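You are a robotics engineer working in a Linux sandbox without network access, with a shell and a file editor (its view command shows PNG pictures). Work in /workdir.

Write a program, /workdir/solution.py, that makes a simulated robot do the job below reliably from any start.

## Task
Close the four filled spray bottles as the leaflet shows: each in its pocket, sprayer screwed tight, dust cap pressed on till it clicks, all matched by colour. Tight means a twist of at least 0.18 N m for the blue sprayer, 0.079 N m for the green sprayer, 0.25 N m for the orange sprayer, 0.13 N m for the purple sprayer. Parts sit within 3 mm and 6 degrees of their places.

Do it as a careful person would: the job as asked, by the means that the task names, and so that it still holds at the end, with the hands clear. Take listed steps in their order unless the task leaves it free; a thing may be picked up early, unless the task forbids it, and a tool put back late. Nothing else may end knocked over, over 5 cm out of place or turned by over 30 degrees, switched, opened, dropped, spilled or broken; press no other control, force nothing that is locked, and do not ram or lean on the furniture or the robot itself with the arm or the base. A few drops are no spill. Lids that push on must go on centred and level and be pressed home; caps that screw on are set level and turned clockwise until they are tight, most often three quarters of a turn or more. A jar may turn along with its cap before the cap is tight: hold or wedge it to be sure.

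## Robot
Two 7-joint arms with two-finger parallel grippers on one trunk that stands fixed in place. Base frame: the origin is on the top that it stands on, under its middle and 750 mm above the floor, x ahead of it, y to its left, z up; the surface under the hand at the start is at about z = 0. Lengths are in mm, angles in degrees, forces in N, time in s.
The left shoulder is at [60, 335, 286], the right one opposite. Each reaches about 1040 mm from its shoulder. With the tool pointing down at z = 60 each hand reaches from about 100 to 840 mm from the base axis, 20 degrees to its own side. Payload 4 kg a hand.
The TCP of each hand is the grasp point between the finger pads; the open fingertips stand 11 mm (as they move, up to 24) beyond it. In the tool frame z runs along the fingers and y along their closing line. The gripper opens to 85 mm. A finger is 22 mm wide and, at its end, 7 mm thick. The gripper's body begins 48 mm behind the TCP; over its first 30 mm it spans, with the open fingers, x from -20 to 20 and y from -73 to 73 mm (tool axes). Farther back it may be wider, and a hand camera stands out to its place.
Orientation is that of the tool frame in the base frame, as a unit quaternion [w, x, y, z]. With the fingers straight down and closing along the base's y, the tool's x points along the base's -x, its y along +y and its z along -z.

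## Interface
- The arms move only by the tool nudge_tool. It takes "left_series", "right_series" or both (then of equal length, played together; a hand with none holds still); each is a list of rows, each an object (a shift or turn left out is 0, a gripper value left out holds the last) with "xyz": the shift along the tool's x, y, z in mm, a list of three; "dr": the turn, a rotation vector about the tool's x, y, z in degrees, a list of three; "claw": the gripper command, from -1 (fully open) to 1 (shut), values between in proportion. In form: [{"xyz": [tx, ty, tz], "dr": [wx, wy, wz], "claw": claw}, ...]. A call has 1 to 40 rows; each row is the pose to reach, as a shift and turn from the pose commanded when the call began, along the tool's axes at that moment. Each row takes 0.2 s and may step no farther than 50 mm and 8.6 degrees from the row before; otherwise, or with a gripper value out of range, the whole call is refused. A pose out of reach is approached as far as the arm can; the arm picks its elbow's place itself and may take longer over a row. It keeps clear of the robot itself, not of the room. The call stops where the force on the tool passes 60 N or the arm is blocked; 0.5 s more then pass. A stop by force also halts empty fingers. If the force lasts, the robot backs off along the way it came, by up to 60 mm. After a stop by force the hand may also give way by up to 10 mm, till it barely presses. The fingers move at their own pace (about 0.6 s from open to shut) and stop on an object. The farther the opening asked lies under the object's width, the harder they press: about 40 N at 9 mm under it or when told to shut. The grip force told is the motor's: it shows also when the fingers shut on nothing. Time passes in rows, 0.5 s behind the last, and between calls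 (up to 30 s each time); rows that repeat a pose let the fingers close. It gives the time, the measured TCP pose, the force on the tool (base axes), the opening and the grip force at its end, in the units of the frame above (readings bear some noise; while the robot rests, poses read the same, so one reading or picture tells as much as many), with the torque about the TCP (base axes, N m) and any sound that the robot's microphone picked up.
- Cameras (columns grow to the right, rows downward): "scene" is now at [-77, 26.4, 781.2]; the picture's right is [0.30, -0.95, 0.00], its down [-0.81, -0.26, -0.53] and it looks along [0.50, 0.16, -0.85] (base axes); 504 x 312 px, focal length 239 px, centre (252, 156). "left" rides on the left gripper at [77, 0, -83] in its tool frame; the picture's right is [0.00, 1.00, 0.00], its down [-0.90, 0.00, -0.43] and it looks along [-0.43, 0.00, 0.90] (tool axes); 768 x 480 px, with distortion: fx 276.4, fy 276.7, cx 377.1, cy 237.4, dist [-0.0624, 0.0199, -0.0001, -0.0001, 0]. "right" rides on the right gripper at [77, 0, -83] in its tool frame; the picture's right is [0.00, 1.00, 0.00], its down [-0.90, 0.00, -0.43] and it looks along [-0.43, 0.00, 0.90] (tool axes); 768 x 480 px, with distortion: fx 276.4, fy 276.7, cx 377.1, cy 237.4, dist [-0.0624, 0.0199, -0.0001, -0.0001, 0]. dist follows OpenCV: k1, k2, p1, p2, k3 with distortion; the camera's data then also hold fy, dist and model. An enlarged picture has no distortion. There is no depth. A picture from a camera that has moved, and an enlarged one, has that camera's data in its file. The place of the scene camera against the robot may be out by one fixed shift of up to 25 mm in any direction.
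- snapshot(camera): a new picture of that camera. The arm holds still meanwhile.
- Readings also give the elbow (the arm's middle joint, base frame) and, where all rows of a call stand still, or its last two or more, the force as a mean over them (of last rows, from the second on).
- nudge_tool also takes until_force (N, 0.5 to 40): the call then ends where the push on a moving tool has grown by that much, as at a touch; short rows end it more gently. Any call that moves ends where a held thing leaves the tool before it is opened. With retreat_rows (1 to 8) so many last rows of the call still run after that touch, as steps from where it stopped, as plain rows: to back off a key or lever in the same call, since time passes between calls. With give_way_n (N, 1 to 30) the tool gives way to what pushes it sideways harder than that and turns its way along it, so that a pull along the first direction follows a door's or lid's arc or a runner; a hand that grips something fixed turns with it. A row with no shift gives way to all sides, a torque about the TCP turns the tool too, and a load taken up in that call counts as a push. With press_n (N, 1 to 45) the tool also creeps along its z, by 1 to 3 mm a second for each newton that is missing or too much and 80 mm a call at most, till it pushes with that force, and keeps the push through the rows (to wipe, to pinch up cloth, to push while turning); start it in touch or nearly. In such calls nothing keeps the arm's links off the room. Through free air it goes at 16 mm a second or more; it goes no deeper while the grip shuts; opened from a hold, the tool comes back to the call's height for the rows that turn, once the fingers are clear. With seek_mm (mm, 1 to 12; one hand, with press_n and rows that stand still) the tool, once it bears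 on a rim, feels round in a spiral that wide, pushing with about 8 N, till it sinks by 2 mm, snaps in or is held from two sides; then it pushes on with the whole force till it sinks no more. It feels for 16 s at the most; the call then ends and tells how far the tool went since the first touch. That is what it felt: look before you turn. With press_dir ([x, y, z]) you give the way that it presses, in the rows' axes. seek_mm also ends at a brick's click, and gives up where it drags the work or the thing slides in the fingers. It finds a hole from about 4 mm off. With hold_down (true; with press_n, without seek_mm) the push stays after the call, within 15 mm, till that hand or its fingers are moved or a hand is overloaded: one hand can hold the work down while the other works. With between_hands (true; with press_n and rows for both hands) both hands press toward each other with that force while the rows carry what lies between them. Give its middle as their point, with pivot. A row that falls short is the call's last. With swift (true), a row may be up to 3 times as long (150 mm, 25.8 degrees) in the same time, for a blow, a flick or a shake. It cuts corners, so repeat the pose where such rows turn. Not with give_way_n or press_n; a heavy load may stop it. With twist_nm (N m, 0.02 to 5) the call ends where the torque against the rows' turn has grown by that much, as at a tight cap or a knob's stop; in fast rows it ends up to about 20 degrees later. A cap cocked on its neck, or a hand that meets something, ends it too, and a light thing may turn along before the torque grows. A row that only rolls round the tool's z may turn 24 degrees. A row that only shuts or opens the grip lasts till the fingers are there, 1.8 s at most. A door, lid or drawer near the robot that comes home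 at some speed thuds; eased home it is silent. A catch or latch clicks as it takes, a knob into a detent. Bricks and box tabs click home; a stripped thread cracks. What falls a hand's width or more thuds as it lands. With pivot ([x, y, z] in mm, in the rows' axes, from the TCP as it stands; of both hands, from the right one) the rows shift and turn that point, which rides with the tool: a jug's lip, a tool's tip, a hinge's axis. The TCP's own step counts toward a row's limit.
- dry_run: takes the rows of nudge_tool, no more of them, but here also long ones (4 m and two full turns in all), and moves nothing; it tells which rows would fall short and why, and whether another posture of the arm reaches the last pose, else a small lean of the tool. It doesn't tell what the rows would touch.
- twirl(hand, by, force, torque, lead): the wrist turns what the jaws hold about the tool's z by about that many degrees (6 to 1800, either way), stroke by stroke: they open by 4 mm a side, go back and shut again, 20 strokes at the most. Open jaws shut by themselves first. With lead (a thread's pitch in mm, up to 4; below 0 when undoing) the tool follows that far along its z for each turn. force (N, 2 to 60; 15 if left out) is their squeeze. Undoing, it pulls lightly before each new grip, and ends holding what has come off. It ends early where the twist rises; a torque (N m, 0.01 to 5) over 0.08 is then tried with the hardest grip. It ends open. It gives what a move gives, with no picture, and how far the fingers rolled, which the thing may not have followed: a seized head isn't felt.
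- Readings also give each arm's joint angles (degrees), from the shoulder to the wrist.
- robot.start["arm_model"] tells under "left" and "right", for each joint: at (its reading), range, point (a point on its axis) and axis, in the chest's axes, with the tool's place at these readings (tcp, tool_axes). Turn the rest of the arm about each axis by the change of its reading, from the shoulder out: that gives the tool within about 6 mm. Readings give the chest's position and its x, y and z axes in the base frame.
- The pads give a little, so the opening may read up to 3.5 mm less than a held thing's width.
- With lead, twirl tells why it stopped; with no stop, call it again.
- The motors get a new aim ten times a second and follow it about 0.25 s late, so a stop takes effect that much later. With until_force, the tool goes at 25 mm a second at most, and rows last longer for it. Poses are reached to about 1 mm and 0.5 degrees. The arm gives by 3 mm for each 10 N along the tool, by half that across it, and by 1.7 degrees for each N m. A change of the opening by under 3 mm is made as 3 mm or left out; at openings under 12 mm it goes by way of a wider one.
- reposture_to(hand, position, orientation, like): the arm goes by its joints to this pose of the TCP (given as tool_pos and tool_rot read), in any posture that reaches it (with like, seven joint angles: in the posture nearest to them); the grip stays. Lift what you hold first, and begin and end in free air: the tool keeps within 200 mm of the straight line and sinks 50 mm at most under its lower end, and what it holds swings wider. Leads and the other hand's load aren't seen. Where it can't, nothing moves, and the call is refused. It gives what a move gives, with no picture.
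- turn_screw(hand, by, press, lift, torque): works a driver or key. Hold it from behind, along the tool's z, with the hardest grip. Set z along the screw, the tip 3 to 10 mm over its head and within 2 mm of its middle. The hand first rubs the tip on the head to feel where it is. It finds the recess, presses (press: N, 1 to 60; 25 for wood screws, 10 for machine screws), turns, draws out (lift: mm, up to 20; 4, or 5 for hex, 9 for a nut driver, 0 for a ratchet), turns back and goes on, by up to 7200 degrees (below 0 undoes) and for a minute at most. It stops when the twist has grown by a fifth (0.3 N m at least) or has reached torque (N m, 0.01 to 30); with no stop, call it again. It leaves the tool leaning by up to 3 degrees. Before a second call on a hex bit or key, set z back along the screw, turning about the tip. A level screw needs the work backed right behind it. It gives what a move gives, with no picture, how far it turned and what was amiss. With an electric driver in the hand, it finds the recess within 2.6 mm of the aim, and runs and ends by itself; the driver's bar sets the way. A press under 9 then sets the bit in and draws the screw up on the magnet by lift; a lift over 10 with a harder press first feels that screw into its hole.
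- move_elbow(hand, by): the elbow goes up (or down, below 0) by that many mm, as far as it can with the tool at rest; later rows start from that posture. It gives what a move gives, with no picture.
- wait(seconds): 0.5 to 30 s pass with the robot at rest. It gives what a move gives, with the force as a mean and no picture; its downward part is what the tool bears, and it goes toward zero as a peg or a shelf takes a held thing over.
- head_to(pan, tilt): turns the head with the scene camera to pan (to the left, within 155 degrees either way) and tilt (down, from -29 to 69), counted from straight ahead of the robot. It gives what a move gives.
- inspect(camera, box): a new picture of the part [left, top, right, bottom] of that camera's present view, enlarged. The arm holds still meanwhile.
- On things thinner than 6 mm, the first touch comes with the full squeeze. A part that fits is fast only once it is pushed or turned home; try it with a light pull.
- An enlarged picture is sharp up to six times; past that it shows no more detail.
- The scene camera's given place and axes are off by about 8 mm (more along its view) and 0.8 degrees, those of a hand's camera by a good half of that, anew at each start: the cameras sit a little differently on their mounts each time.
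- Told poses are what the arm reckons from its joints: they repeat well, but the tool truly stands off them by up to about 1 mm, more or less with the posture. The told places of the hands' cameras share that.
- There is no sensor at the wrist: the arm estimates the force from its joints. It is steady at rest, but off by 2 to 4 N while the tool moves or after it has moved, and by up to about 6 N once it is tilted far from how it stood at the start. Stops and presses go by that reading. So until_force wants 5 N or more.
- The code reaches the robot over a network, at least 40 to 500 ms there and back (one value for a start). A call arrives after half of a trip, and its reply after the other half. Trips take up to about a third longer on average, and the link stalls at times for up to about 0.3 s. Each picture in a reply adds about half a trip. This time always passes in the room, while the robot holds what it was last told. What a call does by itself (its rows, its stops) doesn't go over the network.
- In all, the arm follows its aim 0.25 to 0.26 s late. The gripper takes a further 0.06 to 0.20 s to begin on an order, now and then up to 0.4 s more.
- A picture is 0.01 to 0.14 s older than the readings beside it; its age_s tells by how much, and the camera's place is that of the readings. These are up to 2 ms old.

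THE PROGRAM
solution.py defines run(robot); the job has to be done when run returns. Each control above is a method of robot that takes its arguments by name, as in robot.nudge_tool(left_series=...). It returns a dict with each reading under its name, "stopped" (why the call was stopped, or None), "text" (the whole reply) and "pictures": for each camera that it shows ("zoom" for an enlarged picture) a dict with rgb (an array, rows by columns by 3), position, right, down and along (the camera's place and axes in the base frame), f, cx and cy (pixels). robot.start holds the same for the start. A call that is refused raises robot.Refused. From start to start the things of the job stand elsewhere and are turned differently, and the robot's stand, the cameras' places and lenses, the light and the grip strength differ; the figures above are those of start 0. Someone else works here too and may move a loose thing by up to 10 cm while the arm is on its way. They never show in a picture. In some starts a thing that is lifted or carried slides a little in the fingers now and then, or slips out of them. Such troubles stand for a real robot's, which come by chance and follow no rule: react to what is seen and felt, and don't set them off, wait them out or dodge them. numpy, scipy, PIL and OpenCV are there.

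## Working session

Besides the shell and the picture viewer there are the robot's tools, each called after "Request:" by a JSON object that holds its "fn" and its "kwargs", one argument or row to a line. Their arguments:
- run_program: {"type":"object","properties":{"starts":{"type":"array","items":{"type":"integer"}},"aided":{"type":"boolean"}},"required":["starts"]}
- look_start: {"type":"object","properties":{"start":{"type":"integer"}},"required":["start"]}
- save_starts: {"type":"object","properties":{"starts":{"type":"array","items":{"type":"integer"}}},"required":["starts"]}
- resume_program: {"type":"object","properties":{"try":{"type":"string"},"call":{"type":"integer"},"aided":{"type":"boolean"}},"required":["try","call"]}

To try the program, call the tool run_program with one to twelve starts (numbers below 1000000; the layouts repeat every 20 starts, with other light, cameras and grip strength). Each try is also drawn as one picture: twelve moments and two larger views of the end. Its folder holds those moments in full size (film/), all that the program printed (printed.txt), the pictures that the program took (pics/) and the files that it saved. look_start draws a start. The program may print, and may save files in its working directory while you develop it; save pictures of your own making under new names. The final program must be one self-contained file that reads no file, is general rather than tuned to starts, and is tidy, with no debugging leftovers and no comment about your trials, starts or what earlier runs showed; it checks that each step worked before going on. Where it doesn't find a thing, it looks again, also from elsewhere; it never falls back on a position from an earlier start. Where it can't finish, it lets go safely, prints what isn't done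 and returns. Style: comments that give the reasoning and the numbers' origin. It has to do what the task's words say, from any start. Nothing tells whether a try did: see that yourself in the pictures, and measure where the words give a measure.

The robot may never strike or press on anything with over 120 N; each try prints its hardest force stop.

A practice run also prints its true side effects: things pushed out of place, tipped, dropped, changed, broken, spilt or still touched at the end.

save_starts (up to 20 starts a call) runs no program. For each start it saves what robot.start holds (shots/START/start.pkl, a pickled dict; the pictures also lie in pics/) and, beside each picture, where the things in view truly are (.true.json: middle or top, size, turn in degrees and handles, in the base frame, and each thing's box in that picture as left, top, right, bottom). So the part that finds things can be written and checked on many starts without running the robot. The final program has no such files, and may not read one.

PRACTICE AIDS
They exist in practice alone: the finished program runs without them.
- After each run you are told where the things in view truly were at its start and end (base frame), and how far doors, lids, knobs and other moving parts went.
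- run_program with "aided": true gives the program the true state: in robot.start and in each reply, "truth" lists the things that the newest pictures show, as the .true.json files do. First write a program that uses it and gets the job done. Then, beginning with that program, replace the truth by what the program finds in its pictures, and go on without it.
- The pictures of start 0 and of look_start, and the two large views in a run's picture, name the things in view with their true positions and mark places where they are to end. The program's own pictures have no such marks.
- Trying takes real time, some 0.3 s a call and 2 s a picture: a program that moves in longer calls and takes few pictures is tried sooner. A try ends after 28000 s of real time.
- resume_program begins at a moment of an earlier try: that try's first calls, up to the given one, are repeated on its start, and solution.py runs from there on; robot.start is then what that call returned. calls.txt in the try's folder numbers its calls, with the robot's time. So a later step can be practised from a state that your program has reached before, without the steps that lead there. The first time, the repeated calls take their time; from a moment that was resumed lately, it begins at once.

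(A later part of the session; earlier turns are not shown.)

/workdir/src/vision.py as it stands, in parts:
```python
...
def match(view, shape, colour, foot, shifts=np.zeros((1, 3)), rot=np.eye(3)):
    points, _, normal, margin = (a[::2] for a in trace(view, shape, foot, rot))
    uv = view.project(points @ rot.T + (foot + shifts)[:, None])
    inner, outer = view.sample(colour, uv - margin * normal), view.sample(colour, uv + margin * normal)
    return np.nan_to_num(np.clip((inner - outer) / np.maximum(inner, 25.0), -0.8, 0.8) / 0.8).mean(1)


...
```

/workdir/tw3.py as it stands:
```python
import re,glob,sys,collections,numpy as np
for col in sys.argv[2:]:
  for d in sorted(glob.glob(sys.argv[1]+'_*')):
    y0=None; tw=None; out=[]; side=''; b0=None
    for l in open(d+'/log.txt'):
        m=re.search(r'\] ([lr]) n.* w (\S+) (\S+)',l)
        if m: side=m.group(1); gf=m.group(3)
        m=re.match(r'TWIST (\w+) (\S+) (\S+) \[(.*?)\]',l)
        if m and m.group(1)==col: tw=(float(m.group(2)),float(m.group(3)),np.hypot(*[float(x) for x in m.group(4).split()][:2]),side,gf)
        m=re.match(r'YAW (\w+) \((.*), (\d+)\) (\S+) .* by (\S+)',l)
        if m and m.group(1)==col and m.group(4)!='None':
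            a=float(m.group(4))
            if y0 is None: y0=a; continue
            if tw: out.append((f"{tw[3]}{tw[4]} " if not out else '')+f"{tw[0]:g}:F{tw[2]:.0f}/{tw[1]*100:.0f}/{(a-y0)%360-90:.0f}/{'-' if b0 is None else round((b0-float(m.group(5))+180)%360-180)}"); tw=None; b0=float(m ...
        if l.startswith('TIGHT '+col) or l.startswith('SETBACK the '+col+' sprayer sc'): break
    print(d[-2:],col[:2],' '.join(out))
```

View /workdir/runs/026_start91/film.png

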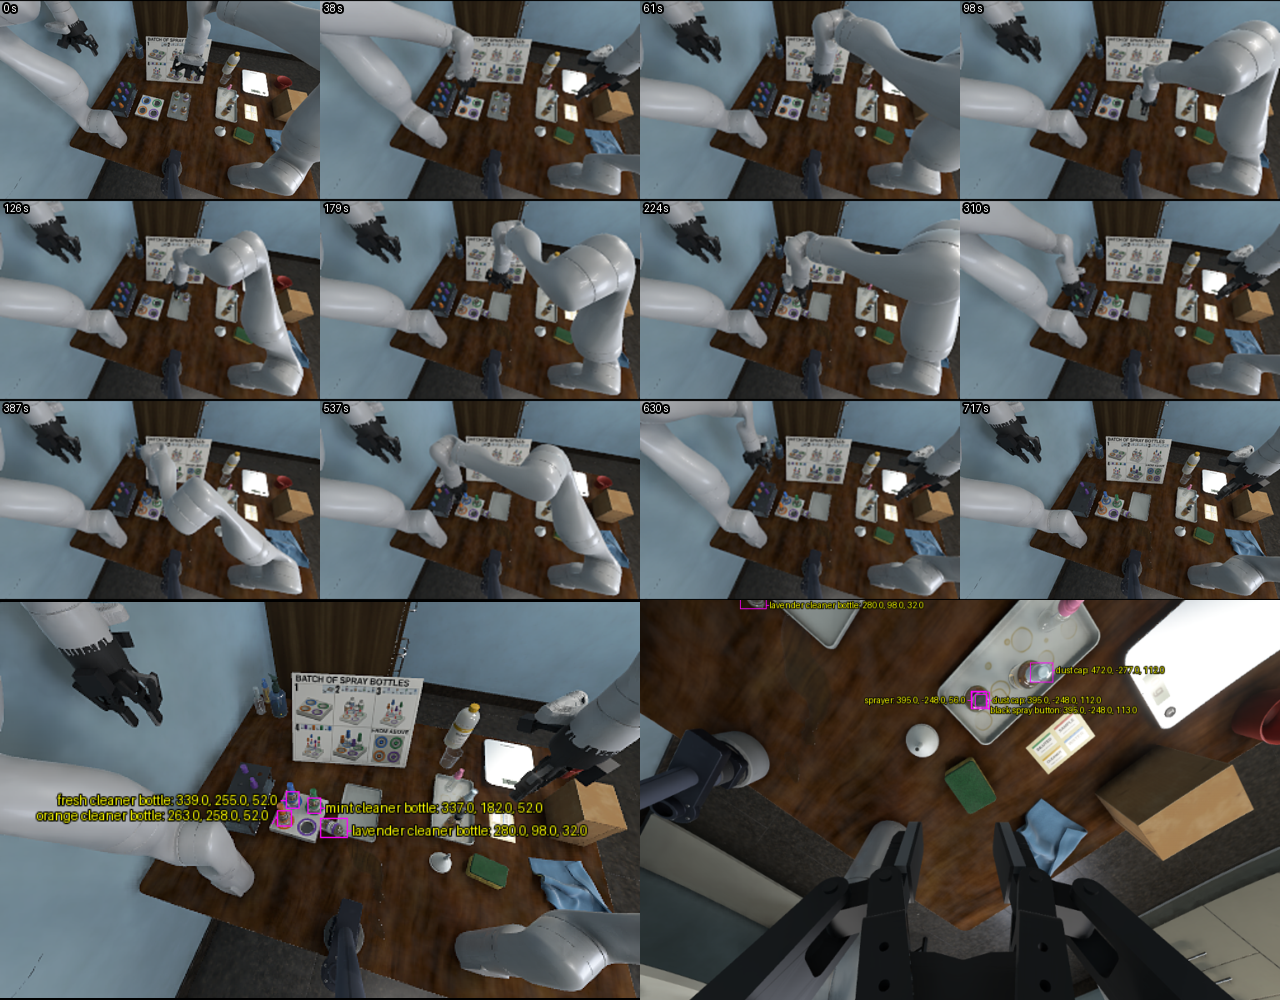

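```bash
cd /workdir/runs && grep -n -A75 "YAW green" 026_start89/log.txt | grep -v "^.*YAW" | head -75 | cut -c1-200
```

```text
410-  [438] r n6  [340.0, 233.6, 129.3] h95 l-0 j [68, 52, 12, 58, -10, 71, 38] F [-0.9, -1.4, 0.8] Tz 0.12 w 40.0 0.1 ey -22 
411-  [439] r n1  [339.9, 233.9, 131.0] h96 l0 j [69, 52, 12, 57, -10, 71, 38] F [-0.2, 0.5, 3.0] Tz -0.06 w 16.6 38.6 ey -21 
412-  [445] r n13 {'press_n': 28.0} [342.1, 235.0, 129.3] h-85 l0 j [82, 57, 46, 59, -38, 77, -127] F [-2.9, -7.4, 29.4] Tz -0.05 w 16.6 38.9 ey 21 
413-  [447] r n5 {'press_n': 2.0} [340.3, 233.9, 129.6] h-85 l0 j [82, 57, 46, 59, -38, 77, -128] F [2.8, -0.1, 2.4] Tz -0.15 w 16.6 38.7 ey 21 
414-  [448] r n1  [339.5, 234.0, 129.0] h-85 l0 j [82, 57, 46, 58, -38, 78, -128] F [-1.5, -0.5, 1.7] Tz 0.0 w 40.3 0.0 ey 21 
415-STROKE green 1 False False [-0.06  0.  ]
416-  [448] r n1  [340.0, 233.0, 138.6] h-85 l-0 j [82, 57, 46, 58, -38, 78, -128] F [0.6, 1.9, 0.9] Tz -0.14 w 40.0 0.1 ey 19 
417-  [452] r n13  [340.3, 233.3, 137.6] h5 l-0 j [75, 53, 27, 57, -22, 74, -46] F [-1.0, 0.2, 2.2] Tz -0.01 w 40.3 0.2 ey -5 
418-  [455] r n12  [339.8, 233.5, 138.5] h95 l-0 j [66, 51, 7, 57, -6, 71, 35] F [-0.7, -0.9, 2.0] Tz -0.06 w 40.3 0.1 ey -30 
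419-  [456] r n3  [339.8, 233.2, 127.7] h95 l0 j [66, 53, 7, 57, -6, 71, 35] F [1.1, -2.1, 1.5] Tz 0.03 w 40.3 0.0 ey -25 
420-  [457] r n1  [339.8, 233.7, 129.6] h95 l0 j [66, 52, 7, 57, -6, 71, 35] F [-1.0, -0.1, 4.2] Tz -0.01 w 16.6 38.6 ey -26 
421-  [463] r n13 {'press_n': 28.0} [342.2, 233.6, 127.6] h-85 l0 j [80, 57, 42, 58, -35, 76, -129] F [-2.6, -6.5, 27.6] Tz 0.0 w 16.6 38.6 ey 17 
422-  [465] r n5 {'press_n': 2.0} [340.7, 233.6, 128.2] h-85 l-0 j [81, 56, 42, 58, -35, 76, -129] F [2.4, -0.4, 3.2] Tz -0.02 w 16.6 38.8 ey 17 
423-  [466] r n1  [339.9, 233.3, 126.6] h-85 l-0 j [80, 57, 42, 58, -35, 77, -129] F [-1.9, -0.4, 0.4] Tz 0.03 w 40.3 0.0 ey 18 
424-STROKE green 2 False False [-0.06  0.   -0.01  0.03]
425-  [466] r n1  [340.5, 233.3, 138.5] h-85 l0 j [80, 56, 42, 57, -35, 78, -129] F [0.2, -0.2, 0.7] Tz -0.13 w 40.3 0.0 ey 14 
426-  [470] r n14  [340.3, 233.2, 138.6] h8 l-0 j [73, 53, 23, 57, -19, 74, -45] F [-0.7, -1.6, 1.7] Tz -0.12 w 40.3 0.0 ey -10 
427-  [473] r n12  [340.4, 232.9, 137.9] h95 l-0 j [65, 52, 4, 57, -3, 71, 34] F [0.2, 0.1, 1.3] Tz -0.13 w 40.3 0.0 ey -34 
428-  [474] r n3  [339.3, 233.7, 126.2] h95 l-0 j [65, 52, 4, 57, -3, 71, 34] F [-0.2, 0.4, 2.4] Tz 0.04 w 40.3 0.1 ey -30 
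429-  [475] r n1  [339.4, 233.8, 127.3] h95 l0 j [65, 52, 4, 57, -3, 71, 34] F [-1.3, 0.1, 2.4] Tz -0.07 w 16.6 38.5 ey -30 
430-  [481] r n13 {'press_n': 28.0} [341.1, 235.3, 126.5] h-85 l0 j [79, 56, 40, 58, -34, 76, -130] F [-2.9, -6.3, 29.3] Tz 0.19 w 16.6 39.1 ey 14 
431-  [483] r n5 {'press_n': 2.0} [340.1, 234.1, 126.8] h-85 l0 j [79, 56, 40, 58, -33, 76, -130] F [1.5, 1.9, 1.0] Tz -0.01 w 16.6 39.1 ey 14 
432-  [484] r n1  [339.0, 233.3, 125.5] h-85 l0 j [80, 56, 40, 58, -33, 76, -130] F [-1.5, 1.1, 1.0] Tz 0.14 w 40.0 0.1 ey 14 
433-STROKE green 3 False False [-0.06  0.   -0.01  0.03 -0.07  0.14]
434-  [485] r n1  [340.7, 234.0, 137.6] h-85 l0 j [79, 55, 40, 57, -33, 77, -131] F [-1.2, 1.4, 0.1] Tz -0.07 w 40.0 0.0 ey 11 
435-  [488] r n14  [339.6, 233.3, 138.6] h9 l-0 j [72, 52, 20, 57, -17, 73, -46] F [-0.7, -0.7, 1.2] Tz 0.1 w 40.0 0.1 ey -13 
436-  [491] r n12  [340.5, 233.7, 138.0] h95 l-0 j [63, 52, 0, 56, 0, 72, 32] F [-0.9, -0.9, -1.1] Tz -0.07 w 40.0 0.0 ey -37 
437-  [492] r n3  [339.7, 233.0, 124.6] h95 l0 j [64, 52, 1, 58, -1, 70, 32] F [-1.4, -1.0, 0.4] Tz 0.04 w 40.0 0.1 ey -32 
438-  [493] r n1  [339.8, 233.1, 126.9] h95 l0 j [64, 52, 1, 58, -1, 70, 32] F [-3.0, 0.1, 2.4] Tz -0.07 w 16.6 38.3 ey -33 
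439-  [495] r n5 {'press_n': 28.0} [340.4, 235.5, 127.3] h95 l-1 j [64, 52, 1, 58, -1, 70, 32] F [-2.7, -6.2, 28.4] Tz 0.11 w 16.6 38.6 ey -34 
440-  [496] r n4 {'press_n': 28.0} [336.3, 240.4, 127.5] h85 l2 j [68, 54, 5, 54, -1, 73, 20] F [1.0, -4.6, 28.2] Tz 0.14 w 16.6 38.7 ey -16 
441-  [498] r n3 {'press_n': 28.0} [332.3, 242.4, 127.8] h78 l3 j [70, 54, 8, 53, 0, 74, 13] F [2.9, -2.4, 28.3] Tz 0.22 w 16.6 38.6 ey -8 
442-TWIST green 6.0 0.2 [ 2.9 -2.4 28.3] off 11.8 z 127.8
444-  [499] r n3 {'press_n': 28.0} [331.3, 241.9, 127.4] h71 l3 j [72, 55, 10, 52, -1, 76, 6] F [2.5, -4.2, 28.8] Tz 0.37 w 16.6 38.9 ey -3 
445-TWIST green 6.7 0.33 [ 2.5 -4.2 28.8] off 12.2 z 127.4
447-  [500] r n3 {'press_n': 28.0} [330.7, 243.0, 127.3] h64 l3 j [72, 56, 11, 51, -2, 77, -1] F [5.1, -6.1, 28.5] Tz 0.2 w 16.6 38.9 ey 1 
448-TWIST green 7.4 0.18 [ 5.1 -6.1 28.5] off 13.4 z 127.3
450-  [502] r n3 {'press_n': 28.0} [330.2, 243.8, 127.1] h56 l1 j [73, 56, 13, 51, -3, 77, -8] F [7.2, -7.0, 30.4] Tz 0.22 w 16.3 38.5 ey 3 
451-TWIST green 8.1 0.22 [ 7.2 -7.  30.4] off 14.3 z 127.1
453-  [503] r n3 {'press_n': 28.0} [329.2, 244.3, 127.3] h50 l1 j [74, 56, 14, 51, -4, 77, -14] F [8.0, -6.4, 28.9] Tz 0.3 w 16.3 38.9 ey 5 
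454-TWIST green 8.1 0.3 [ 8.  -6.4 28.9] off 15.4 z 127.3
456-  [504] r n3 {'press_n': 28.0} [328.9, 244.5, 127.4] h43 l-0 j [74, 56, 16, 50, -5, 77, -21] F [8.9, -9.1, 28.6] Tz 0.45 w 16.6 39.4 ey 7 
457-TWIST green 8.1 0.4 [ 8.9 -9.1 28.6] off 15.7 z 127.4
459-  [505] r n3 {'press_n': 28.0} [329.2, 244.6, 127.5] h36 l-1 j [75, 56, 17, 51, -7, 77, -27] F [11.9, -9.2, 30.5] Tz 0.51 w 16.6 38.9 ey 7 
460-TWIST green 8.1 0.54 [11.9 -9.2 30.5] off 15.6 z 127.5
462-  [507] r n3 {'press_n': 28.0} [330.0, 244.2, 127.4] h29 l-2 j [75, 56, 18, 51, -8, 77, -33] F [10.4, -9.9, 30.9] Tz 0.34 w 16.6 38.5 ey 7 
463-TWIST green 7.7 0.31 [10.4 -9.9 30.9] off 14.7 z 127.4
465-  [508] r n3 {'press_n': 28.0} [330.0, 243.9, 127.5] h22 l-3 j [76, 56, 20, 52, -9, 77, -39] F [13.1, -9.8, 31.5] Tz 0.5 w 16.3 39.1 ey 8 
466-TWIST green 7.3 0.53 [13.1 -9.8 31.5] off 14.5 z 127.5
468-  [509] r n3 {'press_n': 28.0} [330.4, 243.3, 127.8] h15 l-4 j [76, 56, 21, 52, -11, 76, -46] F [14.3, -9.6, 29.1] Tz 0.73 w 16.6 38.9 ey 7 
469-TWIST green 6.9 0.75 [14.3 -9.6 29.1] off 13.8 z 127.8
471-  [511] r n3 {'press_n': 28.0} [330.9, 242.4, 128.0] h8 l-4 j [76, 56, 22, 53, -12, 76, -52] F [16.4, -10.8, 31.3] Tz 0.58 w 16.6 39.5 ey 8 
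472-TWIST green 6.5 0.6 [ 16.4 -10.8  31.3] off 12.8 z 128.0
474-  [512] r n3 {'press_n': 28.0} [331.1, 241.7, 128.1] h1 l-4 j [76, 56, 23, 53, -14, 76, -58] F [15.9, -10.1, 28.6] Tz 0.46 w 16.3 38.7 ey 8 
475-TWIST green 6.1 0.5 [ 15.9 -10.1  28.6] off 12.2 z 128.1
477-  [514] r n3 {'press_n': 28.0} [333.7, 237.3, 127.8] h0 l0 j [72, 53, 20, 57, -18, 72, -54] F [8.6, -3.3, 27.1] Tz -0.11 w 16.6 38.6 ey -10 
478-TIGHT green 0.6 -0.01 127.8
479-  [515] r n5 {'press_n': 2.0} [331.9, 234.1, 128.3] h0 l1 j [72, 53, 20, 58, -18, 73, -54] F [10.5, -1.9, 2.5] Tz 0.14 w 16.6 38.8 ey -11 
480-  [517] r n1  [331.6, 234.1, 128.2] h0 l1 j [72, 53, 20, 58, -17, 73, -54] F [-0.6, 0.4, 0.7] Tz 0.0 w 40.3 0.0 ey -11 
481-STROKE green 3 True False [-0.06  0.   -0.01  0.03 -0.07  0.14 -0.07 -0.  ]
482-  [518] r n1  [331.6, 236.8, 135.9] h1 l1 j [72, 53, 20, 57, -17, 73, -53] F [-1.1, 0.3, 0.2] Tz -0.23 w 40.3 0.0 ey -13 
483-  [521] r n13  [339.2, 232.8, 137.6] h95 l0 j [63, 52, -2, 57, 2, 72, 31] F [0.0, 0.6, -0.5] Tz 0.0 w 40.3 0.2 ey -38 
484-  [522] r n3  [340.2, 234.0, 125.3] h95 l-0 j [62, 52, -2, 58, 1, 70, 30] F [-0.9, -1.1, 0.6] Tz -0.06 w 40.3 0.1 ey -37 
485-  [523] r n1  [340.1, 234.0, 127.1] h95 l-0 j [62, 52, -2, 58, 1, 70, 31] F [-1.8, -1.4, 0.6] Tz -0.07 w 16.6 38.9 ey -37 
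486-  [529] r n13 {'press_n': 28.0} [340.6, 235.2, 127.0] h-85 l0 j [78, 55, 36, 58, -30, 75, -132] F [-2.2, -6.5, 27.1] Tz 0.11 w 16.6 38.2 ey 9 
487-  [531] r n5 {'press_n': 2.0} [340.5, 235.0, 127.2] h-85 l0 j [78, 55, 36, 58, -30, 75, -132] F [1.2, 0.6, 1.7] Tz -0.04 w 16.6 38.6 ey 9 
488-  [532] r n1  [340.4, 234.0, 125.0] h-85 l0 j [78, 55, 36, 58, -30, 74, -132] F [-1.1, 0.8, -0.2] Tz 0.05 w 40.3 0.1 ey 9 
489-STROKE green 4 False False [-0.06  0.   -0.01  0.03 -0.07  0.14 -0.07 -0.   -0.07  0.05]
490-  [533] r n1  [339.0, 233.1, 138.7] h-85 l-0 j [78, 54, 36, 58, -29, 76, -133] F [-0.9, -0.5, -0.9] Tz 0.02 w 40.3 0.2 ey 6 
491-  [536] r n14  [340.6, 233.2, 137.8] h8 l0 j [70, 52, 15, 57, -12, 73, -48] F [-2.0, -0.4, 2.4] Tz 0.04 w 40.3 0.1 ey -20 
492-  [539] r n12  [339.5, 233.7, 138.0] h95 l-0 j [62, 52, -4, 56, 4, 72, 30] F [0.5, -1.0, -0.8] Tz 0.08 w 40.3 0.1 ey -41 
493-  [540] r n3  [340.0, 232.5, 125.2] h95 l-0 j [62, 52, -4, 58, 4, 69, 29] F [-0.6, -0.6, 1.8] Tz 0.01 w 40.3 0.1 ey -40 
494-  [542] r n1  [339.4, 233.4, 127.2] h95 l-0 j [62, 52, -4, 58, 4, 70, 29] F [-1.0, -1.5, 2.8] Tz -0.03 w 16.6 39.1 ey -40 
495-  [543] r n5 {'press_n': 28.0} [339.9, 235.2, 127.2] h95 l-1 j [62, 52, -4, 58, 4, 69, 29] F [-4.9, -7.3, 27.9] Tz 0.03 w 16.6 38.7 ey -40 
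496-  [545] r n4 {'press_n': 28.0} [335.9, 239.8, 127.4] h85 l2 j [66, 54, 0, 54, 4, 74, 18] F [-1.7, -5.7, 28.5] Tz 0.17 w 16.6 39.2 ey -21 
```

```bash
cd /workdir/runs && grep -H "left the tool" */log.txt | grep -v SETBACK | cut -c1-150; grep -H -c "173\.[0-9]\] h" 026_*/log.txt; cat ../blk.py; python3 ../blk.py 026
```

```text
019_start3/log.txt:  [95] r n7  [215.0, 123.8, 174.2] h90 l0 j [58, 32, -20, 91, 13, 59, 8] F [0.1, -0.3, 0.1] Tz 0.09 w 27.2 ['stopped in row 7 (righ
022_start27/log.txt:  [212] r n5  [422.4, 34.3, 104.1] h90 l0 j [54, 40, 14, 89, -10, 52, 54] F [0.2, 0.2, -0.6] Tz -0.1 w 29.5 0.1 ey -116 ['stopped 
022_start27/log.txt:  [332] l n5  [357.2, 458.4, 188.7] h19 l-0 j [-30, 11, -7, 118, 2, 50, 3] F [-0.4, 0.5, -0.4] Tz 0.01 w 9.5 0.1 ey 376 ['stopped 
022_start38/log.txt:  [912] l n8  [204.3, 231.9, 204.6] h-36 l12 j [4, 0, -29, 129, 0, 63, 2] F [-0.4, -0.2, 0.0] Tz -0.05 w 14.4 0.1 ey 336 ['stopped
024_start52/log.txt:  [90] r n5  [302.3, 59.2, 104.5] h90 l0 j [70, 35, 19, 101, -15, 47, 46] F [1.0, -0.5, 0.2] Tz -0.08 w 28.0 0.4 ey -105 ['stopped
025_start73/log.txt:  [150] r n5  [311.1, 72.7, 104.6] h90 l-0 j [60, 35, 3, 98, -2, 47, 34] F [0.1, 1.5, 0.3] Tz -0.02 w 27.7 0.2 ey -121 ['stopped i
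025_start73/log.txt:  [185] r n4  [303.8, 73.7, 103.4] h90 l-0 j [60, 35, 2, 98, -2, 47, 33] F [0.3, 2.0, 0.0] Tz -0.02 w 29.7 0.2 ey -122 ['stopped i
026_start91/log.txt:  [159] r n13  [285.1, 160.5, 173.0] h51 l0 j [81, 39, 28, 79, -19, 67, 0] F [2.6, -1.5, -0.6] Tz -0.09 w 28.1 0.0 ey -65 ['stoppe
026_start82/log.txt:2
026_start84/log.txt:1
026_start86/log.txt:1
026_start88/log.txt:0
026_start89/log.txt:1
026_start90/log.txt:0
026_start91/log.txt:3
026_start98/log.txt:0
import re,glob,sys,collections,numpy as np
R=collections.defaultdict(list)
for f in sorted(glob.glob(sys.argv[1]+'_*/log.txt')):
    prev=None
    for l in open(f):
        m=re.match(r"\s+\[(\d+)\] (\w) n(\d+) (\{.*?\})? ?(\[.*?\]) h(\S+) l(\S+) j (\[.*?\]) F (\[.*?\])",l)
        if not m: continue
        o=eval(m.group(4) or '{}'); j=np.array(eval(m.group(8))); F=np.array(eval(m.group(9))); pos=np.array(eval(m.group(5)))
        if o.get('press_n',0)>=26:
            R[m.group(2),o['press_n'],int(m.group(3)),'blocked' in l].append((round(np.hypot(pos[0]-60,pos[1]+(335 if m.group(2)=='r' else -335))),round(prev[2]),round(F[2])))
        prev=F
for k in sorted(R):
    a=np.array(R[k]); print(k,len(a),'reach',np.percentile(a[:,0],[0,50,100]),'Fprev',np.percentile(a[:,1],[0,50,100]),'F',np.percentile(a[:,2],[0,50,100]))
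('l', 28.0, 3, False) 26 reach [269. 271. 279.] Fprev [27. 29. 32.] F [27. 29. 32.]
('l', 28.0, 4, False) 2 reach [279. 279. 279.] Fprev [26. 27. 28.] F [29.  29.5 30. ]
('l', 28.0, 5, False) 2 reach [282. 282. 282.] Fprev [2.  2.5 3. ] F [26. 27. 28.]
('l', 28.0, 13, False) 6 reach [282. 282. 283.] Fprev [1.  1.5 2. ] F [25. 29. 30.]
('r', 28.0, 3, False) 416 reach [541. 620. 681.] Fprev [24. 29. 32.] F [26. 29. 32.]
('r', 28.0, 4, False) 32 reach [549.  627.5 680. ] Fprev [26. 28. 29.] F [24. 28. 30.]
('r', 28.0, 5, False) 32 reach [542. 630. 686.] Fprev [-2.   0.5  3. ] F [26. 28. 29.]
('r', 28.0, 13, False) 89 reach [541. 616. 685.] Fprev [-2.  1.  4.] F [25. 28. 31.]
```

```bash
cd /workdir/runs && python3 ../tw3.py 026 green purple blue orange; cat > ../gz.py <<'E'
import re,glob,sys
for f in sorted(sum((glob.glob(a+'_*/log.txt') for a in sys.argv[1:]),[])):
    zs=[];out=[]
    for l in open(f):
        m=re.match(r"\s+\[(\d+)\] (\w) n(\d+) (\{.*?\})? ?(\[.*?\]) h(\S+) .* w (\S+)",l)
        if m and m.group(3)=='1' and abs(float(m.group(7))-16.5)<1.5 and m.group(6) in('94','95','96'): zs.append(eval(m.group(5))[2]); s=m.group(2)
        if l.startswith('TIGHT'):
            w=l.split(); out.append(f"{w[1][:2]}{s} {zs[0]} "+'/'.join('%.1f'%(zs[0]-z) for z in zs[1:])+' e%.1f'%(zs[0]-float(w[4]))); zs=[]
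    print(f[:11],' | '.join(out))
E
python3 ../gz.py 025 026
```

```text
82 gr r33.1 6:F4/13/0/- 6.7:F7/27/0/6 7.4:F9/36/0/4 8.1:F10/45/0/2 8.1:F12/26/0/1 8.1:F11/26/0/1 8.1:F14/37/0/1 8.1:F15/56/0/2 7.7:F17/50/0/1 7.3:F18/58/0/1 6.9:F18/59/0/1 6.5:F21/55/0/2
84 gr r41.6 6:F7/30/0/- 6.7:F8/37/-1/6 7.4:F9/21/0/4 8.1:F12/26/0/2 8.1:F12/39/0/1 8.1:F13/43/-1/2 8.1:F15/57/0/1 7.7:F15/71/0/3 7.3:F16/50/0/2 6.9:F17/55/0/2 6.5:F16/55/-1/2 6.1:F14/75/0/1
86 gr r43.8 6:F4/13/1/- 6.7:F7/30/1/5 7.4:F9/33/0/3 8.1:F11/35/0/2 8.1:F13/43/0/1 8.1:F14/31/0/1 8.1:F16/42/1/1 7.7:F18/62/0/2 7.3:F20/57/0/2 6.9:F21/48/0/2 6.5:F21/46/0/2 6.1:F22/58/1/2
88 gr r38.0 6:F2/27/0/- 6.7:F3/34/0/6 7.4:F6/21/0/7 8.1:F8/27/0/3 8.1:F9/41/0/2 8.1:F11/29/0/1 8.1:F12/38/0/2 8.1:F12/50/0/3 8.1:F14/58/0/1 8.1:F16/53/0/2 7.7:F16/41/0/1 7.3:F16/66/0/1
89 gr r38.6 6:F4/20/1/- 6.7:F5/33/1/6 7.4:F8/18/1/2 8.1:F10/22/1/1 8.1:F10/30/1/1 8.1:F13/40/1/1 8.1:F15/54/1/1 7.7:F14/31/1/1 7.3:F16/53/1/1 6.9:F17/75/1/2 6.5:F20/60/1/1 6.1:F19/50/1/2
90 gr r41.0 6:F3/7/-1/- 6.7:F4/20/-1/6 7.4:F7/18/0/4 8.1:F9/27/0/5 8.1:F10/13/0/2 8.1:F12/21/0/2 8.1:F14/37/0/2 8.1:F15/37/0/2 7.7:F15/43/-1/3 7.3:F16/56/0/2 6.9:F15/42/0/2 6.5:F14/37/0/1
91 gr r35.5 6:F6/22/1/- 6.7:F7/27/0/6 7.4:F10/48/0/4 8.1:F13/45/0/2 8.1:F15/28/1/1 7.7:F15/39/0/2 7.3:F18/39/1/1 6.9:F18/57/1/2 6.5:F19/63/1/2 6.1:F20/56/0/3 5.7:F20/44/1/1 5.3:F19/65/1/2
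98 gr r45.5 6:F4/0/0/- 6.7:F7/45/0/6 7.4:F7/30/0/5 8.1:F11/39/0/2 8.1:F12/20/0/2 8.1:F15/13/0/1 7.7:F14/30/0/2 7.7:F14/55/0/2 7.7:F16/49/0/2 7.3:F16/40/0/2 6.9:F17/45/0/2 6.5:F17/55/1/1
82 pu r34.1 6:F5/10/0/- 6.7:F4/28/0/5 7.4:F8/14/0/1 8.1:F9/23/1/2 8.5:F9/33/1/2 8.5:F9/35/0/4 8.5:F7/24/1/2 8.5:F6/22/0/5 8.5:F2/24/1/4 8.5:F4/31/1/5 8.5:F5/35/0/7 8.5:F6/55/1/5
84 pu r41.4 6:F6/3/1/- 6.7:F4/20/0/5 7.4:F8/13/0/5 8.1:F8/24/1/3 8.5:F9/16/1/7 8.5:F9/18/0/5 8.5:F4/31/1/1 8.5:F4/16/1/1 8.5:F5/20/0/6 8.5:F7/8/1/5 8.5:F8/28/1/6 8.5:F11/28/0/7
86 pu r44.0 6:F7/22/0/- 6.7:F7/22/1/6 7.4:F6/24/1/4 8.1:F6/23/1/1 8.5:F7/18/1/1 8.5:F6/30/1/1 8.5:F6/30/1/1 8.5:F4/36/1/1 8.5:F2/21/1/2 8.5:F4/28/0/3 8.5:F6/36/0/6 8.5:F7/36/0/6
88 pu r37.7 6:F3/18/0/- 6.7:F4/23/0/6 7.4:F6/16/1/6 8.1:F8/24/1/6 8.5:F6/38/0/3 8.5:F6/31/1/0 8.5:F5/28/0/1 8.5:F4/26/0/2 8.5:F3/44/1/6 8.5:F5/53/1/7 8.5:F4/29/1/7 8.5:F4/34/1/7
89 pu r39.4 6:F5/29/0/- 6.7:F7/21/-1/8 7.4:F6/16/0/6 8.1:F8/46/0/6 8.5:F7/43/0/2 8.5:F7/28/0/1 8.5:F6/23/0/2 8.5:F5/24/0/2 8.5:F6/39/0/6 8.5:F6/33/0/7 8.5:F4/31/1/6 8.5:F4/31/0/7
90 pu r40.9 6:F4/33/0/- 6.7:F5/36/1/4 7.4:F9/54/1/6 8.1:F8/47/1/4 8.5:F7/25/1/1 8.5:F4/46/2/0 8.5:F4/42/1/2 8.5:F4/31/1/2 8.5:F3/29/1/2 8.5:F2/22/1/4 8.5:F5/31/2/6 8.5:F7/25/1/7
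91 pu 
98 pu r46.0 6:F5/7/0/- 6.7:F5/21/0/1 7.4:F7/36/0/3 8.1:F8/21/0/2 8.5:F8/25/0/2 8.5:F8/28/0/1 8.5:F7/27/0/2 8.5:F7/59/1/5 8.5:F5/32/0/7 8.5:F5/36/1/4 8.5:F7/34/1/5 8.5:F8/39/1/3
82 bl r33.5 6:F8/9/-11/- 6.7:F9/19/-9/4 7.4:F8/26/-4/2 8.1:F11/34/-1/3 8.1:F10/45/-1/4 8.8:F11/37/0/1 8.9:F9/32/0/1 8.9:F6/35/0/1 8.9:F5/36/0/1 8.9:F3/41/0/1 8.9:F4/36/0/4 8.9:F5/51/0/6
84 bl r42.1 6:F7/14/-9/- 6.7:F7/3/-6/3 7.4:F8/14/0/1 8.1:F11/27/1/3 8.1:F11/41/0/2 8.8:F10/9/0/1 8.9:F7/24/1/0 8.9:F7/30/0/1 8.9:F5/19/1/0 8.9:F3/14/0/1 8.9:F2/27/0/2 8.9:F0/38/1/5
86 bl r43.4 6:F4/7/-10/- 6.7:F6/6/-10/7 7.4:F6/22/-4/1 8.1:F9/40/1/1 8.8:F11/32/0/2 8.9:F11/22/0/1 8.9:F11/23/0/1 8.9:F9/20/1/1 8.9:F7/24/1/2 8.9:F6/21/1/2 8.9:F6/29/1/2 8.9:F5/42/1/4
88 bl l37.8 6:F5/19/-10/- 6.7:F6/11/-10/5 7.4:F4/28/-5/2 8.1:F5/19/0/2 8.8:F6/28/0/2 8.9:F7/26/1/1 8.9:F6/23/0/1 8.9:F6/23/1/1 8.9:F4/32/1/5 8.9:F6/45/1/6 8.9:F7/34/1/7 8.9:F5/40/1/7
89 bl l38.9 6:F5/9/-11/- 6.7:F9/16/-7/2 7.4:F11/24/-1/1 7.4:F10/36/0/3 8.1:F9/34/0/6 8.8:F8/47/0/6 8.9:F7/33/0/1 8.9:F5/26/0/1 8.9:F5/23/0/1 8.9:F4/35/1/4 8.9:F6/47/0/7 8.9:F8/28/0/6
90 bl r40.9 6:F5/32/-10/- 6.7:F5/31/-10/6 7.4:F8/30/-4/1 8.1:F10/53/0/1 8.8:F11/48/0/1 8.9:F12/48/1/0 8.9:F11/36/1/1 8.9:F8/43/1/1 8.9:F9/45/0/1 8.9:F7/57/0/1 8.9:F6/45/1/1 8.9:F9/55/1/3
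91 bl r35.8 6:F7/23/-8/- 6.7:F6/20/-8/4 7.4:F7/33/-4/3 8.1:F6/24/0/1 8.8:F7/29/0/0 8.9:F8/32/0/2 8.9:F7/35/0/1 8.9:F6/44/0/2 8.9:F5/15/0/2 8.9:F5/42/0/2 8.9:F5/28/1/3 8.9:F5/31/0/7
98 bl r45.9 6:F7/20/-10/- 6.7:F10/32/-6/2 7.4:F10/39/0/1 8.1:F11/41/0/2 8.8:F11/32/1/1 8.9:F8/24/1/1 8.9:F7/38/1/1 8.9:F6/40/0/1 8.9:F4/49/0/1 8.9:F2/34/1/0 8.9:F2/24/0/5 8.9:F3/35/1/5
82 or r33.5 6:F4/23/-15/- 6.7:F7/7/-14/6 7.4:F8/14/-9/2 8.1:F8/28/-5/2 8.8:F11/32/0/2 9.5:F13/33/1/1 9.5:F16/36/0/2 9.1:F16/34/1/1 8.7:F16/37/0/2 8.3:F17/55/0/2 7.9:F17/48/0/2 7.5:F15/42/0/2
84 or r41.7 6:F4/31/-14/- 6.7:F7/4/-13/6 7.4:F8/16/-10/2 8.1:F10/30/-6/2 8.8:F10/26/-2/2 9.5:F12/37/0/1 9.5:F15/47/0/2 9.1:F14/20/0/1 8.7:F14/42/-1/2 8.3:F12/52/-1/2 8.3:F14/42/-1/2 8.3:F13/28/-1/2
86 or r44.2 6:F4/5/-17/- 6.7:F6/21/-12/2 7.4:F7/15/-8/2 8.1:F10/27/-3/1 8.8:F12/20/-1/2 8.8:F15/8/-1/2 8.4:F14/1/-2/2 8:F14/21/-1/1 8:F13/40/-2/3 8:F13/58/-1/5 8:F12/50/0/1 8:F12/24/-1/2
88 or r37.5 6:F7/10/-13/- 6.7:F7/13/-13/7 7.4:F8/16/-9/2 8.1:F11/43/-6/2 8.8:F12/34/-3/1 8.8:F16/23/-2/2 8.4:F16/23/-2/1 8:F15/48/-1/1 7.6:F17/48/1/1 7.2:F17/47/1/2 6.8:F17/66/0/3 6.4:F18/59/1/2
89 or r38.8 6:F5/17/-15/- 6.7:F7/26/-14/5 7.4:F9/26/-11/2 8.1:F11/37/-8/1 8.1:F11/40/-5/1 8.1:F13/30/-2/1 8.1:F14/32/1/1 8.1:F18/25/0/2 7.7:F17/41/0/1 7.3:F16/59/0/1 6.9:F18/61/1/1 6.5:F20/48/1/1
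90 or r41.1 6:F4/13/-16/- 6.7:F6/7/-15/6 7.4:F6/22/-11/3 8.1:F7/31/-10/6 8.8:F7/40/-6/2 9.5:F9/32/0/1 9.5:F11/47/1/1 9.5:F14/44/0/2 9.1:F14/41/0/1 8.7:F15/55/0/1 8.3:F15/78/1/0 7.9:F15/61/0/1
91 or r35.4 6:F3/-3/-14/- 6.7:F5/17/-13/5 7.4:F4/-8/-12/6 8.1:F5/46/-10/5 8.8:F6/36/-7/2 9.5:F8/32/-2/1 9.5:F9/46/0/1 9.5:F9/34/0/2 9.5:F11/39/0/0 9.5:F11/57/0/0 9.5:F11/43/0/0 9.5:F12/34/0/0
98 or r45.9 6:F3/15/-15/- 6.7:F4/4/-16/7 7.4:F6/25/-12/2 8.1:F6/42/-7/2 8.8:F9/47/-4/2 9.5:F11/38/-1/2 9.5:F11/51/-1/2 9.5:F12/31/-1/2 9.5:F12/29/-2/2 9.5:F12/52/-2/2 9.5:F12/58/-2/2 9.5:F11/49/-2/1
025_start60 grr 129.7 1.4/2.9/3.7 e2.8 | pur 130.2 1.7/3.6/4.2 e4.6 | blr 129.6 1.4/2.9/3.5 e3.7 | orr 129.6 1.2/3.2/3.4 e2.6
025_start61 grr 129.7 1.7/3.3/4.1 e2.9 | pur 129.6 1.1/2.8/3.3 e3.2 | blr 129.5 1.4/2.2/3.6 e4.4 | orr 129.6 1.7/2.9/3.6 e3.5
025_start63 grr 130.2 1.8/3.1/3.9 e3.0 | pur 130.4 1.5/3.1/4.0 e3.7 | blr 130.3 1.2/3.0/3.4 e4.6 | orr 130.5 1.5/2.6/4.1 e3.5
025_start65 grr 130.2 2.2/2.4/3.9 e2.6 | pur 130.0 1.4/2.9/4.4 e3.4 | blr 130.6 1.2/3.4/3.9 e4.4 | orr 130.5 1.6/3.5/3.8 e3.9 | orr 126.4 -0.5 e-0.2
025_start67 bll 129.8 1.5/2.9/3.5 e3.9 | grr 130.0 1.7/3.1/4.3 e3.4 | pur 129.7 1.6/2.6/4.2 e3.9 | orr 130.2 1.8/3.6/4.3 e3.5
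025_start69 bll 129.4 1.0/2.8/4.0 e3.6 | grr 130.2 1.6/3.4/4.0 e4.0 | pur 129.4 1.4/2.5/3.1 e2.9
025_start73 bll 129.8 1.5/3.4/4.1 e4.2 | bll 126.2 0.1 e1.0 | bll 126.1  e0.3 | grr 130.0 1.2/3.4/4.1 e2.8 | pur 130.1 1.7/3.4/4.2 e3.8 | orr 129.9 1.7/3.1/3.5 e2.8
025_start78 grr 130.0 1.5/3.3/4.0 e3.2 | pur 129.9 1.6/3.2/4.2 e4.1 | blr 129.9 1.7/3.1/3.6 e4.1
026_start82 grr 130.0 2.1/3.4/4.3 e2.9 | pur 130.0 1.6/3.2/4.3 e4.7 | blr 130.4 1.8/3.8/4.3 e5.3 | orr 130.0 1.9/3.4/4.1 e3.8
026_start84 grr 129.7 1.3/3.0/4.1 e2.9 | pur 130.1 1.9/3.4/3.9 e4.8 | blr 129.9 1.5/2.7/3.7 e4.7 | orr 129.9 1.0/2.9/3.6 e3.5
026_start86 grr 130.3 1.8/3.5/4.1 e3.2 | pur 130.5 1.9/3.3/4.2 e4.7 | blr 130.4 1.2/3.3/4.0 e4.9 | orr 130.4 2.4/3.2/3.9 e4.0
026_start88 bll 129.9 1.7/3.1/3.5 e4.7 | grr 129.9 1.3/3.4/4.2 e3.4 | pur 129.5 1.8/2.3/3.9 e4.4 | orr 129.9 1.8/3.0/4.0 e3.3
026_start89 bll 129.9 1.4/3.2/3.9 e4.7 | grr 131.0 1.4/3.7/4.1 e3.2 | grr 127.1 -0.1 e-0.8 | grr 126.9  e-0.6 | pur 130.3 1.6/2.5/4.1 e4.3 | orr 131.0 1.6/3.9/3.5 e2.9 | orr 127.2 0.2 e1.0
026_start90 grr 130.1 1.5/3.7/4.4 e3.5 | pur 130.0 1.7/3.2/3.8 e4.8 | blr 130.1 1.6/3.1/4.2 e4.7 | orr 129.9 1.6/2.7/4.1 e3.1
026_start91 grr 129.7 1.4/3.2/3.9 e2.7 | blr 129.9 1.5/2.9/3.3 e4.6 | orr 129.9 1.7/3.4/4.1 e4.1
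026_start98 grr 130.3 2.0/3.5/4.2 e3.0 | pur 129.9 1.4/2.8/3.5 e3.9 | blr 130.5 1.5/3.4/3.8 e5.3 | orr 130.6 1.4/3.7/4.3 e4.3
```

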